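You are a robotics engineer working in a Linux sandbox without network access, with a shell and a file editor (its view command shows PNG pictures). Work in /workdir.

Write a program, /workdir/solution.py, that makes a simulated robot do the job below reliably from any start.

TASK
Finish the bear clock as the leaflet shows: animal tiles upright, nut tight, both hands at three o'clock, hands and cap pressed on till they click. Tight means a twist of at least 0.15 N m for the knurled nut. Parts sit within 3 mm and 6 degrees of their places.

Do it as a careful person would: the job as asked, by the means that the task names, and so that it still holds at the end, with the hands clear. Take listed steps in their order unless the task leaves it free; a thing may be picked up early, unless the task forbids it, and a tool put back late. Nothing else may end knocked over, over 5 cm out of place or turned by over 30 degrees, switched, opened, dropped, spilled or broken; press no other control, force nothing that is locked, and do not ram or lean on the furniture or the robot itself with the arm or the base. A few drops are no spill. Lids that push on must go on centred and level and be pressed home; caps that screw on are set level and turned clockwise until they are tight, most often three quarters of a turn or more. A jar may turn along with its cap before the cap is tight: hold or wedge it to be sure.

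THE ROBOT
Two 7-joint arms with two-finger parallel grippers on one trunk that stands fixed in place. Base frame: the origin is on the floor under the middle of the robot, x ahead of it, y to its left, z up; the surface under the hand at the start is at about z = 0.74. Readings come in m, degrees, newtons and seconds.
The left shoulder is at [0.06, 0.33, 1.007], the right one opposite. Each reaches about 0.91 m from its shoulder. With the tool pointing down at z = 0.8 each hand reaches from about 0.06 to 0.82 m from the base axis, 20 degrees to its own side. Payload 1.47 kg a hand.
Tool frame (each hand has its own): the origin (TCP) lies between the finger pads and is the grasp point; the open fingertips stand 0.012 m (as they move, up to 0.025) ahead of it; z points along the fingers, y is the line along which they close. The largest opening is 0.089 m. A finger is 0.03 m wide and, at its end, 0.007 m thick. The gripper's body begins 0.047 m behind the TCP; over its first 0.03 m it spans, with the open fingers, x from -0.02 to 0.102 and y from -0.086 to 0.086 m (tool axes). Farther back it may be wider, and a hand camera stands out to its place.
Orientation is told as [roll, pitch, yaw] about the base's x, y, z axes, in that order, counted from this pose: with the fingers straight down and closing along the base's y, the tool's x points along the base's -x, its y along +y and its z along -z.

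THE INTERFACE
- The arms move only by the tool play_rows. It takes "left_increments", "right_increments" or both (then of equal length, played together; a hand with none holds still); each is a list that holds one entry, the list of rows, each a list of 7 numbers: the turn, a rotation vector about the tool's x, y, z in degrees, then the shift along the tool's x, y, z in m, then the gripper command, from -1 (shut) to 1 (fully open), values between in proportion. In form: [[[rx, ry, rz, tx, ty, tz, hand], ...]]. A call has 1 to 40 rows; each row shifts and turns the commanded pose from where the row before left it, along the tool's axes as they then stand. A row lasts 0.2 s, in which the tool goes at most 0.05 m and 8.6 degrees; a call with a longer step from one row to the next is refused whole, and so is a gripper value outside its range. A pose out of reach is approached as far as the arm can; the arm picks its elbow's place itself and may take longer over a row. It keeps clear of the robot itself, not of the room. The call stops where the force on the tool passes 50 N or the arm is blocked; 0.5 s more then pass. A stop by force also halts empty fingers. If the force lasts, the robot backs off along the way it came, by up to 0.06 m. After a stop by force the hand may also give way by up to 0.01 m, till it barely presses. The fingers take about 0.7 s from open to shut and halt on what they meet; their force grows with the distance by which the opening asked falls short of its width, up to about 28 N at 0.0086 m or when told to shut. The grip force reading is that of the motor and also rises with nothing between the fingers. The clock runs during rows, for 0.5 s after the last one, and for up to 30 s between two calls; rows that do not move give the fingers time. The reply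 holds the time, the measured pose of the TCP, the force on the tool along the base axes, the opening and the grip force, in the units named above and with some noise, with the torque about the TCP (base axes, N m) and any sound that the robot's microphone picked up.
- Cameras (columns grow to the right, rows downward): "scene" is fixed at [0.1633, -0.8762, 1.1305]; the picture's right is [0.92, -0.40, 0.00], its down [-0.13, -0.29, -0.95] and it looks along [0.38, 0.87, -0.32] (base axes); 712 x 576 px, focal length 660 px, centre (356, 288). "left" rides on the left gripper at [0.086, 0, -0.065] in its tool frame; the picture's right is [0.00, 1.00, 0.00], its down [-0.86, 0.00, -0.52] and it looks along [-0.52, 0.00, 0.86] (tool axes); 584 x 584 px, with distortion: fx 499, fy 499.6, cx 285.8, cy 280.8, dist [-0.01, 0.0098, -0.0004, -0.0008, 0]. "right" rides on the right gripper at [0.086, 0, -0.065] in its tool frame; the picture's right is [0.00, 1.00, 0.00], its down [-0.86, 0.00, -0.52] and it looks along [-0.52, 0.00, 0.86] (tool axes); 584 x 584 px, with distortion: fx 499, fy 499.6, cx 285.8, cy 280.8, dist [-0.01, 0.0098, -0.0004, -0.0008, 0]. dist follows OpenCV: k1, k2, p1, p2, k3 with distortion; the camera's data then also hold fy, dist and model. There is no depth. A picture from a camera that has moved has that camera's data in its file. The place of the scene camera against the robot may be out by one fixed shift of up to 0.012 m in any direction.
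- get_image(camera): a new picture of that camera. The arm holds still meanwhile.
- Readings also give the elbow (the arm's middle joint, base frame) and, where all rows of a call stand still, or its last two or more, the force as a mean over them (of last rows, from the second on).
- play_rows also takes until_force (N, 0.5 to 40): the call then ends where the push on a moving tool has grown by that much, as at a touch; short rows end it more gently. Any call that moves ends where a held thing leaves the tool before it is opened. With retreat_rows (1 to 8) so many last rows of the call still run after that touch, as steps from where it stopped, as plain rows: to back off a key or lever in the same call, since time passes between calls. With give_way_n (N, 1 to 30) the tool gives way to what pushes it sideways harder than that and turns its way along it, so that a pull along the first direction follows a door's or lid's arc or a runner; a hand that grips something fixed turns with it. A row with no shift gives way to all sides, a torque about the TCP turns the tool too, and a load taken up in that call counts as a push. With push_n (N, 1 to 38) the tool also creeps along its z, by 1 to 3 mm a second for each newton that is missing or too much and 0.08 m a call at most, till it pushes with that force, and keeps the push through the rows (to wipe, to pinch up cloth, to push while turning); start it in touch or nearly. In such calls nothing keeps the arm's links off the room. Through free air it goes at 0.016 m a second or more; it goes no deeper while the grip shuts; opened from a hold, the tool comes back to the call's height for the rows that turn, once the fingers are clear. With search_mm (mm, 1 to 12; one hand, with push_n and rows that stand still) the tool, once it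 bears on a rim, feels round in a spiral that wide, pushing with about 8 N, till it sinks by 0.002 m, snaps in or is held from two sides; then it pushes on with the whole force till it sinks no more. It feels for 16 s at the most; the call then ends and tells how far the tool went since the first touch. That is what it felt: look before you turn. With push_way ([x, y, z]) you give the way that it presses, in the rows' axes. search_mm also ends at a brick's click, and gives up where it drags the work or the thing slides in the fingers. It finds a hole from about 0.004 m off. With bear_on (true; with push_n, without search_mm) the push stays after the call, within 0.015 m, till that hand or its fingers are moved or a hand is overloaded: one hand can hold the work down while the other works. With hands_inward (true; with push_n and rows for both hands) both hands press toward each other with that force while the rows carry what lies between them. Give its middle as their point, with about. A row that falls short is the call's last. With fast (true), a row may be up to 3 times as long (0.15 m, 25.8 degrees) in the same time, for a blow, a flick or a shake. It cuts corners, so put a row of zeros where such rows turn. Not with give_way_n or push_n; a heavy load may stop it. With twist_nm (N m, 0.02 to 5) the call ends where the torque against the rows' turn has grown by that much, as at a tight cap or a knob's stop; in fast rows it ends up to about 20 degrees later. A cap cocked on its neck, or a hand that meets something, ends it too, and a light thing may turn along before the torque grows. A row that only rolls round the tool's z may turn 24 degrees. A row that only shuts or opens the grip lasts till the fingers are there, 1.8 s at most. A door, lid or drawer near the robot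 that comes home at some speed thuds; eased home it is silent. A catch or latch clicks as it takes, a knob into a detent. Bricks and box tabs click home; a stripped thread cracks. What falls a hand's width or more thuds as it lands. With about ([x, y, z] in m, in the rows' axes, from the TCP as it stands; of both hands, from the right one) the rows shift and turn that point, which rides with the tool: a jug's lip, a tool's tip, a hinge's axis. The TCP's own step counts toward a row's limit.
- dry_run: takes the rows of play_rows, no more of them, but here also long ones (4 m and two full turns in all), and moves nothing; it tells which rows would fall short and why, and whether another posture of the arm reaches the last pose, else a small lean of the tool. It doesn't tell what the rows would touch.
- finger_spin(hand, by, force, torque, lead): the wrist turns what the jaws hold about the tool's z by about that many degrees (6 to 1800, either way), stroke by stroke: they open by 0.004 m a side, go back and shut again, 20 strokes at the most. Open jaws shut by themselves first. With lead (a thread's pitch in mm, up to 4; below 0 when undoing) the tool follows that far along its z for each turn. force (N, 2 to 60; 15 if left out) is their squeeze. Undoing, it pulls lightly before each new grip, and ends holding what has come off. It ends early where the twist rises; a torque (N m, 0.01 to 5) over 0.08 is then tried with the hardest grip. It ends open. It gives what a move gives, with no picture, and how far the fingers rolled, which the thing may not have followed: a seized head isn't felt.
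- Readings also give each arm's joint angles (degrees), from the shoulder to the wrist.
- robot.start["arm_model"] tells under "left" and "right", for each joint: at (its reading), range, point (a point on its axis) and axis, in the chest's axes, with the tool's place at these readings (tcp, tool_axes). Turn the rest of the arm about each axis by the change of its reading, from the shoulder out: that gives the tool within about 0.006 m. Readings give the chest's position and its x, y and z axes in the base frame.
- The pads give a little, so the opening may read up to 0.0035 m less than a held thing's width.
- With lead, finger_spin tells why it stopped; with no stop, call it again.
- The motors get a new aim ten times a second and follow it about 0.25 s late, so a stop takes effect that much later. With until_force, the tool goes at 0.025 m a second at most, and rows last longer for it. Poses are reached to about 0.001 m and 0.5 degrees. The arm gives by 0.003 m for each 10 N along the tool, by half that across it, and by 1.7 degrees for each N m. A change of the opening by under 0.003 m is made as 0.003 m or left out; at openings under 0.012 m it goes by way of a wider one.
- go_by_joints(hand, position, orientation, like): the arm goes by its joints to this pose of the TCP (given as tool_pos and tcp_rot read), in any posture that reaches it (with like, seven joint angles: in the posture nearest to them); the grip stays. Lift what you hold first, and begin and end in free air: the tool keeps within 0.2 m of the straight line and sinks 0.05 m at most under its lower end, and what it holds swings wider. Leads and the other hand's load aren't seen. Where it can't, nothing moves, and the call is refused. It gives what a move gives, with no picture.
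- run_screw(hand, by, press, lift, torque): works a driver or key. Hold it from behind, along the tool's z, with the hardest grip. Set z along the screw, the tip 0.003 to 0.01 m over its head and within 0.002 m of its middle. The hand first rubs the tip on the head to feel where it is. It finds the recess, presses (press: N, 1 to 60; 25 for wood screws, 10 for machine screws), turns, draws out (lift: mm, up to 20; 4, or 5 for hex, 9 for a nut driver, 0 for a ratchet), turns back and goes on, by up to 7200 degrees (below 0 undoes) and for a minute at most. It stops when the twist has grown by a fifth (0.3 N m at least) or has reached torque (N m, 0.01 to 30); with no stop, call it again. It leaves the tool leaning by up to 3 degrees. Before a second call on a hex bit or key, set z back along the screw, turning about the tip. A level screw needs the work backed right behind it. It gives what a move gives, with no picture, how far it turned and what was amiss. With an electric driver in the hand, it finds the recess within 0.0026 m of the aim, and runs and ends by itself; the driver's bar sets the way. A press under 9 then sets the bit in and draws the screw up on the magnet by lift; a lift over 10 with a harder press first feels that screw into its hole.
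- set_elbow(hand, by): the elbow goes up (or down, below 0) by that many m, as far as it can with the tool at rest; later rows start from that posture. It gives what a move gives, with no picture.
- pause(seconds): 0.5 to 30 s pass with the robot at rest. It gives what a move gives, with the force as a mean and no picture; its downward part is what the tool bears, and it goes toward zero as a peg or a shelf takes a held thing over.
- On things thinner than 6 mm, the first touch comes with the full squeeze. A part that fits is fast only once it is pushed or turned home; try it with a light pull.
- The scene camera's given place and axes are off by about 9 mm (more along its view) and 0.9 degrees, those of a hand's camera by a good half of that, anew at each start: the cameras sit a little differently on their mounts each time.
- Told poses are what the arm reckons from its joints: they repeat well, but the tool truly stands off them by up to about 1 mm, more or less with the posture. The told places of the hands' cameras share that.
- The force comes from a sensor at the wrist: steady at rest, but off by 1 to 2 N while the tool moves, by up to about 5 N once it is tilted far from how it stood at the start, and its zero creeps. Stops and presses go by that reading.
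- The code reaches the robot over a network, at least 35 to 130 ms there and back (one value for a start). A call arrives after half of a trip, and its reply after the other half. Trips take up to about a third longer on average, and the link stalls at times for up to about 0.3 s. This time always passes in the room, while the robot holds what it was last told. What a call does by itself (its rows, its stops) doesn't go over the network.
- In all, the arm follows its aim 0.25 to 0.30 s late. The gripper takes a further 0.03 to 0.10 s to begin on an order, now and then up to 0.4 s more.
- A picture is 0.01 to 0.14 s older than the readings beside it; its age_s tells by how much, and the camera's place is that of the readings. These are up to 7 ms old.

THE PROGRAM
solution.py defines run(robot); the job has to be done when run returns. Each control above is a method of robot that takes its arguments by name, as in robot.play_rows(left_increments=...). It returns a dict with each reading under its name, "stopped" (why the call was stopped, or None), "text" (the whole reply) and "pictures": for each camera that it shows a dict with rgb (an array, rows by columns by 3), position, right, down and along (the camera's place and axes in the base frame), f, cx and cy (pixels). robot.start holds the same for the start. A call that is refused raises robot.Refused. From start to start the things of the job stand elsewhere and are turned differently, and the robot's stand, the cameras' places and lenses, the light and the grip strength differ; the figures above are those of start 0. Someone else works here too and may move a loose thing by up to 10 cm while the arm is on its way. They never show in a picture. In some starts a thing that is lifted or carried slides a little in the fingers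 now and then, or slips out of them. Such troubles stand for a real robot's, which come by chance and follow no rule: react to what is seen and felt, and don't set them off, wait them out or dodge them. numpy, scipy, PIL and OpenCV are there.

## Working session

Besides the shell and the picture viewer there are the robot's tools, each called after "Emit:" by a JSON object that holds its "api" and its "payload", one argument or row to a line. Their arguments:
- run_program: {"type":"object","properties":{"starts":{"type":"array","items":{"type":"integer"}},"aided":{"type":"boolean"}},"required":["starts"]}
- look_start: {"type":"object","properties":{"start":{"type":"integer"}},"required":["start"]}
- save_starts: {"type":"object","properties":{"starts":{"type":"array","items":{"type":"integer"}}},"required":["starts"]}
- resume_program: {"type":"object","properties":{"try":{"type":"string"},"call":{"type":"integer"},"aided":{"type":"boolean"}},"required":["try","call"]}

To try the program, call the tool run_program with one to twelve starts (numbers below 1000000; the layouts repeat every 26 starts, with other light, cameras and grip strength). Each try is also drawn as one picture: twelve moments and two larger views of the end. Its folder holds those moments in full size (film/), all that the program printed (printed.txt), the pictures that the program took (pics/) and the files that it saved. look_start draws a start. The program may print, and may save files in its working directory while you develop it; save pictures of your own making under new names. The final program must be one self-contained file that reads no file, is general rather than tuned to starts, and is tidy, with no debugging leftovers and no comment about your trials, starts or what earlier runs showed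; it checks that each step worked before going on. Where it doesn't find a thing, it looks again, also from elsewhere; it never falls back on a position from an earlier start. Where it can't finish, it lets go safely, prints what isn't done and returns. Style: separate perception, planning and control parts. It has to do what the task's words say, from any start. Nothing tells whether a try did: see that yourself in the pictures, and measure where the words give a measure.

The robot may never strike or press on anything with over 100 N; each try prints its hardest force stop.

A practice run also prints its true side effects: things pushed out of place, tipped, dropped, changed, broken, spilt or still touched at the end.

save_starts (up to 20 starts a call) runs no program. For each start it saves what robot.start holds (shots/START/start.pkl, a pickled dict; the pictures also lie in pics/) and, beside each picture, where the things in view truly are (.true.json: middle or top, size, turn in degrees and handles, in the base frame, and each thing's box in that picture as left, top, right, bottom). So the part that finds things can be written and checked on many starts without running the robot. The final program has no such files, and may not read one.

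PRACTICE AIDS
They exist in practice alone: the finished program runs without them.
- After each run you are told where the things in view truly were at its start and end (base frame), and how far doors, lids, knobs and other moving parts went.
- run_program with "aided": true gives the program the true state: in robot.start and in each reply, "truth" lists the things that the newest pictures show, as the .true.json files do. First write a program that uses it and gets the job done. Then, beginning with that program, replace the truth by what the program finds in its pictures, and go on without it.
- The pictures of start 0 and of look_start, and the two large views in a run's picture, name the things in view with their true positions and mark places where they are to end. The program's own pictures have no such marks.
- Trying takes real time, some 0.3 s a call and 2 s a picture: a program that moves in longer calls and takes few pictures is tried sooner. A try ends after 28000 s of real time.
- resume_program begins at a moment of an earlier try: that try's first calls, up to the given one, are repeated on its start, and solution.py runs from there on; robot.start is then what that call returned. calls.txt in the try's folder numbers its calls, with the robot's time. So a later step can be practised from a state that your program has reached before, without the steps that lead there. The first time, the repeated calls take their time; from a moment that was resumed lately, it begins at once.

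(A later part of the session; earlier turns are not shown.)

```bash
cd /workdir; wc -l dev/src/*; cat dev/src/00_head.py dev/src/10_models.py
```

```text
  155 dev/src/00_head.py
  276 dev/src/10_models.py
  580 dev/src/20_perception.py
  336 dev/src/30_planning.py
  130 dev/src/40_control.py
  322 dev/src/50_task.py
 1799 total
"""Assemble the bear clock as its leaflet shows.

Order of work: rosette, knurled nut, animal tiles, flower tiles, short hand, long hand, cap.
The file has five sections: geometry, models, perception, planning, and control.
Poses are 4x4 matrices in the base frame, lengths are in metres and angles in degrees.
"""
from collections import namedtuple
from contextlib import suppress
from dataclasses import dataclass, field, replace
from functools import lru_cache
from itertools import product, takewhile

import cv2
import numpy as np
from scipy.ndimage import gaussian_filter1d
from scipy.optimize import least_squares
from scipy.spatial.transform import Rotation

MM = 0.001


class Trouble(Exception):
    """A step did not work; the message says what was seen or felt."""


# ======================================================================================
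# Geometry
# ======================================================================================

def frame(position=(0, 0, 0), rotation=np.eye(3)):
    pose = np.eye(4)
    pose[:3, :3] = rotation
    pose[:3, 3] = position
    return pose


def turn(axis, degrees):
    return Rotation.from_euler(axis, degrees, degrees=True).as_matrix()


def flat_pose(x, y, z, yaw):
    return frame((x, y, z), turn("z", yaw))


def nudge(delta):
    """Pose from a shift and a rotation vector (radians)."""
    return frame(delta[:3], Rotation.from_rotvec(delta[3:]).as_matrix())


def inverse(pose):
    return frame(-pose[:3, :3].T @ pose[:3, 3], pose[:3, :3].T)


def apply(pose, points):
    return np.asarray(points) @ pose[:3, :3].T + pose[:3, 3]


def shifted(pose, x=0.0, y=0.0, z=0.0):
    return frame(pose[:3, 3] + (x, y, z), pose[:3, :3])


def yaw_of(pose):
    return float(np.degrees(np.arctan2(pose[1, 0], pose[0, 0])))


def lean_of(pose):
    return float(np.degrees(np.arccos(np.clip(pose[2, 2], -1, 1))))


def wrap(degrees, period=360.0):
    return (degrees + period / 2) % period - period / 2


def gap_between(a, b):
    """Distance of two poses seen from above."""
    return float(np.linalg.norm(a[:2, 3] - b[:2, 3]))


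def angle_between(a, b):
    return float(np.degrees(Rotation.from_matrix(a[:3, :3].T @ b[:3, :3]).magnitude()))


def between(a, b, share):
    way = Rotation.from_matrix(a[:3, :3].T @ b[:3, :3]).as_rotvec()
    return frame(a[:3, 3] + share * (b[:3, 3] - a[:3, 3]), a[:3, :3] @ Rotation.from_rotvec(share * way).as_matrix())


def paced(start, goal, stride=0.04, degrees=8.0):
    """One pose per row on the way to a goal, in even steps no longer than the stride and the angle."""
    count = 1 + int(max(np.linalg.norm(goal[:3, 3] - start[:3, 3]) / stride, angle_between(start, goal) / degrees))
    return [between(start, goal, (row + 1) / count) for row in range(count)]


def unit(vectors):
    return vectors / np.maximum(np.linalg.norm(vectors, axis=-1, keepdims=True), 1e-12)


def at_height(xy, z):
    xy = np.asarray(xy, float)
    return np.concatenate([xy, np.broadcast_to(z, xy.shape[:-1])[..., None]], -1)


def circle(radius, count):
    angles = np.linspace(0, 2 * np.pi, count, endpoint=False)
    return np.stack([np.cos(angles), np.sin(angles)], 1) * np.reshape(radius, (-1, 1))


def grid(xs, ys):
    return np.stack(np.meshgrid(xs, ys, indexing="ij"), -1)


def resample(polygon, count):
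    """Evenly spaced points on a closed polygon, and the direction of travel at each."""
    steps = np.roll(polygon, -1, 0) - polygon
    lengths = np.linalg.norm(steps, axis=1)
    ends = np.cumsum(lengths)
    along = (np.arange(count) + 0.5) * ends[-1] / count
    side = np.searchsorted(ends, along)
    share = 1 - (ends[side] - along) / lengths[side]
    return polygon[side] + steps[side] * share[:, None], unit(steps[side])


Box = namedtuple("Box", "pose low high corner", defaults=(0.0,))       # its upright edges are rounded by `corner`


def cylinder(pose, radius, bottom, top):
    return Box(pose, (-radius, -radius, bottom), (radius, radius, top), radius)


def distance_to(boxes, points):
    """Distance from each point to the nearest of the boxes; negative inside."""
    nearest = np.full(points.shape[:-1], np.inf)
    for box in boxes:
        low, high = np.array(box.low), np.array(box.high)
        beyond = np.abs(apply(inverse(box.pose), points) - (low + high) / 2) - (high - low) / 2
        x, y, z = beyond[..., 0] + box.corner, beyond[..., 1] + box.corner, beyond[..., 2]
        flat = np.hypot(np.maximum(x, 0), np.maximum(y, 0)) + np.minimum(np.maximum(x, y), 0) - box.corner
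        nearest = np.minimum(nearest, np.hypot(np.maximum(flat, 0), np.maximum(z, 0)) + np.minimum(np.maximum(flat, z), 0))
    return nearest


def hidden_by(boxes, eye, points):
    """Which points have one of the boxes between them and the eye."""
    hidden = np.zeros(points.shape[:-1], bool)
    for box in boxes:
        local = inverse(box.pose)
        start = apply(local, eye)
        way = apply(local, points) - start
        way[np.abs(way) < 1e-9] = 1e-9
        first, second = (np.array(box.low) - start) / way, (np.array(box.high) - start) / way
        enter, leave = np.minimum(first, second).max(-1), np.maximum(first, second).min(-1)
        hidden |= (enter < leave) & (enter < 1) & (leave > 0)
    return hidden


# ======================================================================================
# Models: the kit, its surroundings and the gripper
# ======================================================================================

TABLE_Z = 0.740

# The clock's frame lies in the middle of its top face, with x toward 12 o'clock.
CLOCK_HEIGHT = 0.030
CLOCK_RADIUS = 0.134
DIAL_RADIUS = 0.0799
DIAL_HEIGHT = 0.0004
POCKET_RING = 0.105
POCKET_HALF = 0.0153
POCKET_DEPTH = 0.005
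SPINDLE_HEIGHT = 0.048
EARS = np.array([[0.108, 0.098], [0.108, -0.098]])
EAR_RADIUS = 0.025
NUMERALS = MM * np.array([                       # centres of the ink of 1 to 12
    (54.81, -31.91), (31.64, -55.28), (-0.10, -64.40), (-32.12, -55.96), (-55.23, -31.67), (-64.16, 0.36),
    (-53.70, 31.97), (-32.06, 55.65), (0.25, 63.96), (31.88, 54.90), (55.00, 32.07), (63.71, -0.35)])

# The leaflet's frame lies under the middle of its lower edge, with x away from the robot.
LEAFLET_HALF_WIDTH = 0.210
LEAFLET_HEIGHT = 0.265
LEAFLET_SLOPE = 0.56                             # how far it leans back per unit of height

# The free part of the table around the clock, up to the walls and the neighbouring kit.
ROOM_AHEAD, ROOM_BEHIND, ROOM_LEFT, ROOM_RIGHT = 0.39, 0.39, 0.62, 0.57


def pocket_centre(hour):
    angle = np.radians(30 * hour)
    return POCKET_RING * np.array([np.cos(angle), -np.sin(angle)])


@dataclass(frozen=True)
class Kind:
    """A kind of part. Its frame lies in the middle of its foot; x is the picture's up or the hand's tip."""
    name: str
    shape: str
    colour: tuple
    width: float                                 # between the pads
    height: float
    symmetry: float                              # degrees after which it looks the same; 0 if round
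    marks: tuple = ()                            # ellipses on a tile: x, y, half axes (mm), turn, colour
    hole: float = 0.0                            # radius
    blade: float = 0.0                           # from a hand's hub to its tip

    @property
    def flats(self):
        """The first heading at which the pads lie flat on it, and the step to the next; a hand's hub has eight."""
        return {"tile": (0, 90), "rosette": (22.5, 45), "hand": (22.5, 45), "nut": (15, 30), "cap": (0, 15)}[self.shape]

    @property
    def radius(self):
        return self.width * {"tile": 0.65, "rosette": 0.55}.get(self.shape, 0.52)


def both_sides(x, y, along, across, angle, colour):
    return (x, y, along, across, angle, colour), (x, -y, along, across, -angle, colour)


WHITE, BLACK, RED, ORANGE, CREAM = (225, 222, 220), (48, 44, 52), (215, 45, 65), (215, 140, 45), (205, 195, 175)
MARK_HEIGHT = 0.0146
FLOWER = (*both_sides(4.2, 4.2, 4.3, 3.35, 45, WHITE), *both_sides(-4.2, 4.2, 4.3, 3.35, -45, WHITE),
          (0, 0, 2.4, 2.4, 0, ORANGE))
HEN_FACE = (*both_sides(8.4, 4.0, 3.7, 2.6, 25, RED), (9.2, 0, 4.1, 2.5, 0, RED),
            *both_sides(-1.0, 5.5, 1.65, 1.45, 0, BLACK), *both_sides(-8.0, 1.2, 2.2, 1.25, 0, RED),
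            *both_sides(-6.0, 10.0, 3.9, 2.6, -25, CREAM), (-3.5, 0, 2.4, 2.9, 0, ORANGE))
COW_FACE = (*both_sides(7.0, 10.0, 4.3, 3.2, 43, BLACK), *both_sides(9.5, 3.4, 2.3, 1.35, 15, CREAM),
            *both_sides(0.5, 4.6, 1.3, 1.1, 0, BLACK), (-6.5, 0, 4.0, 7.3, 0, (220, 195, 195)),
            *both_sides(-6.0, 2.65, 0.7, 0.65, 0, (110, 80, 80)))
PIGLET_FACE = (*both_sides(9.0, 9.0, 3.8, 3.3, 0, (228, 215, 222)), (9.0, 0, 1.65, 2.9, 0, (220, 125, 150)),
               *both_sides(1.0, 6.0, 1.3, 1.15, 0, BLACK), (-4.0, 0, 3.15, 4.3, 0, (205, 115, 140)),
               *both_sides(-4.5, 1.7, 1.0, 0.7, 0, (140, 65, 80)))
PANDA_FACE = (*both_sides(1.0, 8.5, 4.2, 3.15, -55, BLACK), (-2.5, 0, 1.3, 1.85, 0, BLACK),
              (8.5, 0, 1.5, 1.1, 0, BLACK), *both_sides(8.0, 3.0, 1.1, 1.1, 0, BLACK),
              *both_sides(1.0, 7.6, 0.8, 0.8, 0, WHITE))


def tile_kind(name, colour, marks):
    return Kind(name, "tile", colour, 0.029, 0.014, 90 if marks is FLOWER else 360, marks)


HEN = tile_kind("hen tile", WHITE, HEN_FACE)
COW = tile_kind("cow tile", WHITE, COW_FACE)
PIGLET = tile_kind("piglet tile", (222, 182, 202), PIGLET_FACE)
PANDA = tile_kind("panda tile", WHITE, PANDA_FACE)
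PINK = tile_kind("pink flower tile", (222, 125, 162), FLOWER)
YELLOW = tile_kind("yellow flower tile", (212, 180, 65), FLOWER)
BLUE = tile_kind("blue flower tile", (80, 135, 205), FLOWER)
GREEN = tile_kind("green flower tile", (88, 165, 108), FLOWER)
ROSETTE = Kind("rosette", "rosette", (225, 152, 178), 0.040, 0.009, 45, hole=0.0047)
NUT = Kind("knurled nut", "nut", (135, 100, 30), 0.024, 0.012, 30, hole=0.0043)
SHORT_HAND = Kind("short hand", "hand", (45, 65, 135), 0.016, 0.010, 360, hole=0.0032, blade=0.050)
LONG_HAND = Kind("long hand", "hand", (170, 45, 48), 0.016, 0.010, 360, hole=0.0024, blade=0.074)
CAP = Kind("cap", "cap", (200, 165, 45), 0.014, 0.013, 0)
NUT_BOSS = 0.0087                                # radius of the collar under the knurl
TILES = (HEN, COW, PIGLET, PANDA, PINK, YELLOW, BLUE, GREEN)
FITTINGS = (ROSETTE, LONG_HAND, SHORT_HAND, NUT, CAP)

Step = namedtuple("Step", "kind seat")           # the seat is the part's pose in the clock's frame


def in_pocket(kind, hour):
    return Step(kind, flat_pose(*pocket_centre(hour), -POCKET_DEPTH, 0))


def on_spindle(kind, height, yaw=0):
    return Step(kind, flat_pose(0, 0, height, yaw))


LEAFLET_STEPS = (
    on_spindle(ROSETTE, 0.0), on_spindle(NUT, 0.009),
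    in_pocket(PANDA, 9), in_pocket(COW, 3), in_pocket(HEN, 12), in_pocket(PIGLET, 6),
    in_pocket(PINK, 1), in_pocket(YELLOW, 2), in_pocket(BLUE, 4), in_pocket(GREEN, 5),
    in_pocket(PINK, 7), in_pocket(YELLOW, 8), in_pocket(BLUE, 10), in_pocket(GREEN, 11),
    on_spindle(SHORT_HAND, 0.022, -90), on_spindle(LONG_HAND, 0.0325), on_spindle(CAP, 0.043))

# Contours are points with tangents that run anticlockwise round the thing, as the eye sees it.
Contour = namedtuple("Contour", "points tangents")


def joined(*contours):
    return Contour(np.concatenate([c.points for c in contours]), np.concatenate([c.tangents for c in contours]))


def selected(contour, keep):
    return Contour(contour.points[keep], contour.tangents[keep])


def flat_contour(polygon, z, count):
    points, tangents = resample(polygon, count)
    return Contour(at_height(points, z), at_height(tangents, 0))


def prism_contours(polygon, bottom, top, count, eye):
    """The outline of an upright prism, and the near rim of its top."""
    rim = flat_contour(polygon, top, count)
    facing = np.cross(rim.tangents, eye - rim.points)[:, 2] < 0
    return Contour(at_height(rim.points[:, :2], np.where(facing, bottom, top)), rim.tangents), selected(rim, facing)


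def convex_outline(cloud, count, eye):
    rays = unit(cloud - eye)
    along = unit(rays.mean(0))
    across = unit(np.cross(along, (0.31, 0.83, 0.46)))
    picture = np.stack([rays @ across, rays @ np.cross(across, along)], 1) / (rays @ along)[:, None]
    return Contour(*resample(cloud[cv2.convexHull(picture.astype(np.float32), returnPoints=False)[:, 0]], count))


def tile_cloud(half=0.0145, corner=0.0048, edge=0.0038, bottom=0.001, top=0.015):
    """Points on a tile's skin: rounded at its upright corners and round its top."""
    around = circle(1, 32) @ turn("z", 360 / 64)[:2, :2]
    rings = [at_height(np.sign(around) * (half - corner) + around * corner, bottom)]
    for angle in np.radians(np.linspace(0, 90, 6)):
        ring = np.sign(around) * (half - corner) + around * (corner - edge * (1 - np.cos(angle)))
        rings.append(at_height(ring, top - edge * (1 - np.sin(angle))))
    return np.concatenate(rings)


TILE_CLOUD = tile_cloud()
CAP_CLOUD = MM * np.concatenate([at_height(circle(r, 36), z) for r, z in
                                 ((7, 0), *((r, 13.3 - 3.8 * (r / 7) ** 2) for r in (7, 6, 5, 4, 3, 2, 1)))])


def body_of(kind):
    """Outline from above, bottom and top of the rosette, the nut's knurl or a hand's hub."""
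    angles = np.linspace(0, 2 * np.pi, 192, endpoint=False)
    if kind is ROSETTE:
        return circle(0.0189 + 0.0029 * np.cos(4 * angles) ** 2, 192), 0.0005, kind.height
    if kind is NUT:
        return circle(0.0113 + 0.0016 * np.cos(6 * angles) ** 2, 192), 0.0032, kind.height
    return circle(kind.width / 2, 192), 0.0, kind.height


def cloud_of(kind):
    """Points on the skin of a part's body."""
    if kind.shape in ("tile", "cap"):
        return CAP_CLOUD if kind is CAP else TILE_CLOUD
    outline, bottom, top = body_of(kind)
    foot = circle(NUT_BOSS, 48) if kind is NUT else outline
    return np.concatenate([at_height(foot, 0), at_height(outline, bottom), at_height(outline, top)])


def blade_of(kind):
    """Outline from above, bottom and top of a hand's blade."""
    shoulder = kind.blade - 0.014
    outline = np.array([(0.0075, -0.00405), (shoulder, -0.006), (kind.blade, 0), (shoulder, 0.006), (0.0075, 0.00405)])
    return outline, 0.0 if kind is SHORT_HAND else 0.0015, 0.0021


def mark_outline(mark):
    x, y, along, across, angle, _ = mark
    return MM * ((circle(1, 24) * (along, across)) @ turn("z", angle)[:2, :2].T + (x, y))


def covered_by_mark(points, mark):
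    x, y, along, across, angle, _ = mark
    local = (points[:, :2] / MM - (x, y)) @ turn("z", angle)[:2, :2]
    return np.hypot(local[:, 0] / (along + 0.5), local[:, 1] / (across + 0.5)) < 1


@lru_cache(None)
def face_contour(marks):
    """The free edges of the larger marks on a tile."""
    marks = [mark for mark in marks if min(mark[2:4]) > 1.0]
    contours = []
    for mark in marks:
        contour = flat_contour(mark_outline(mark), MARK_HEIGHT, int(4 + 2 * (mark[2] + mark[3])))
        for other in marks:
            if other is not mark:
                contour = selected(contour, ~covered_by_mark(contour.points, other))
        contours.append(contour)
    return joined(*contours)


def unhidden(contour, eye, *drums):
    """The stretches of a contour that no drum (radius, bottom, top) round the z axis hides from the eye."""
    rays = contour.points[:, None] + unit(eye - contour.points)[:, None] * np.arange(MM, 0.025, MM)[:, None]
    return selected(contour, distance_to([cylinder(frame(), *drum) for drum in drums], rays).min(1) > 0)


def fallen_nut_contour(eye):
    knurl, bottom, top = body_of(NUT)
    rims = [flat_contour(knurl, z, 96) for z in (bottom, top)] + [flat_contour(circle(NUT_BOSS, 48), 0, 60)]
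    rims += [flat_contour(circle(NUT.hole, 32), z, 24) for z in (0, top)]
    return unhidden(joined(*rims), eye, (0.011, bottom, top), (NUT_BOSS, 0, top))


def part_contours(kind, eye):
    """A part's outline and the edges inside it, for an eye given in the part's frame."""
    from_above = eye[2] - kind.height > 0.2 * np.linalg.norm(eye)
    if kind.shape in ("tile", "cap"):
        outline = convex_outline(cloud_of(kind), 72, eye)
        return outline, face_contour(kind.marks) if kind.marks and from_above else selected(outline, slice(0))
    if kind is NUT and not from_above:
        return convex_outline(cloud_of(kind), 24, eye), fallen_nut_contour(eye)
    outline, rim = prism_contours(*body_of(kind), 48 if kind.blade else 96, eye)
    hole = flat_contour(circle(kind.hole, 32), kind.height, 24)
    if kind.blade:
        blade, _ = prism_contours(*blade_of(kind), 70, eye)
        root = (outline.points[:, 0] > 0) & (np.abs(outline.points[:, 1]) < 0.005) & (outline.points[:, 2] < MM)
        outline = joined(selected(outline, ~root), unhidden(blade, eye, (kind.width / 2 + MM, 0.002, kind.height)))
    return outline, joined(rim, hole)


def part_boxes(kind, pose, margin=0.0015):
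    half = (kind.width / 2 if kind.shape == "tile" else kind.radius) + margin
    boxes = [Box(pose, (-half, -half, 0), (half, half, kind.height + margin), 0.004 if kind.shape == "tile" else half)]
    if kind.blade:
        boxes.append(Box(pose, (0, -0.006 - margin, 0), (kind.blade + margin, 0.006 + margin, 0.002 + margin)))
    return boxes


FULL_OPENING = 0.089
PAD_HALF_WIDTH = 0.015
CAMERA_PLACE = np.array([0.086, 0, -0.065])
CAMERA_VIEW = np.array([-0.517, 0, 0.856])


def fingertip_reach(opening):
    """How far the fingertips stand ahead of the TCP."""
    return float(np.interp(opening, (0, 0.018, 0.029, 0.036, 0.0446, 0.067, 0.089),
                           (0.0245, 0.025, 0.0248, 0.0244, 0.0236, 0.0193, 0.0122)))


def finger_boxes(tool, opening, margin=0.0012):
    tip, inner = fingertip_reach(opening), opening / 2 - margin
    boxes = []
    for half, thick, front, back in ((0.015, 0.007, 0, 0.042), (0.010, 0.014, 0.008, 0.045), (0.014, 0.045, 0.040, 0.08)):
        for near, far in ((inner, inner + thick + 2 * margin), (-inner - thick - 2 * margin, -inner)):
            boxes.append(Box(tool, (-half - margin, near, tip - back), (half + margin, far, tip - front + margin)))
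    return boxes
```

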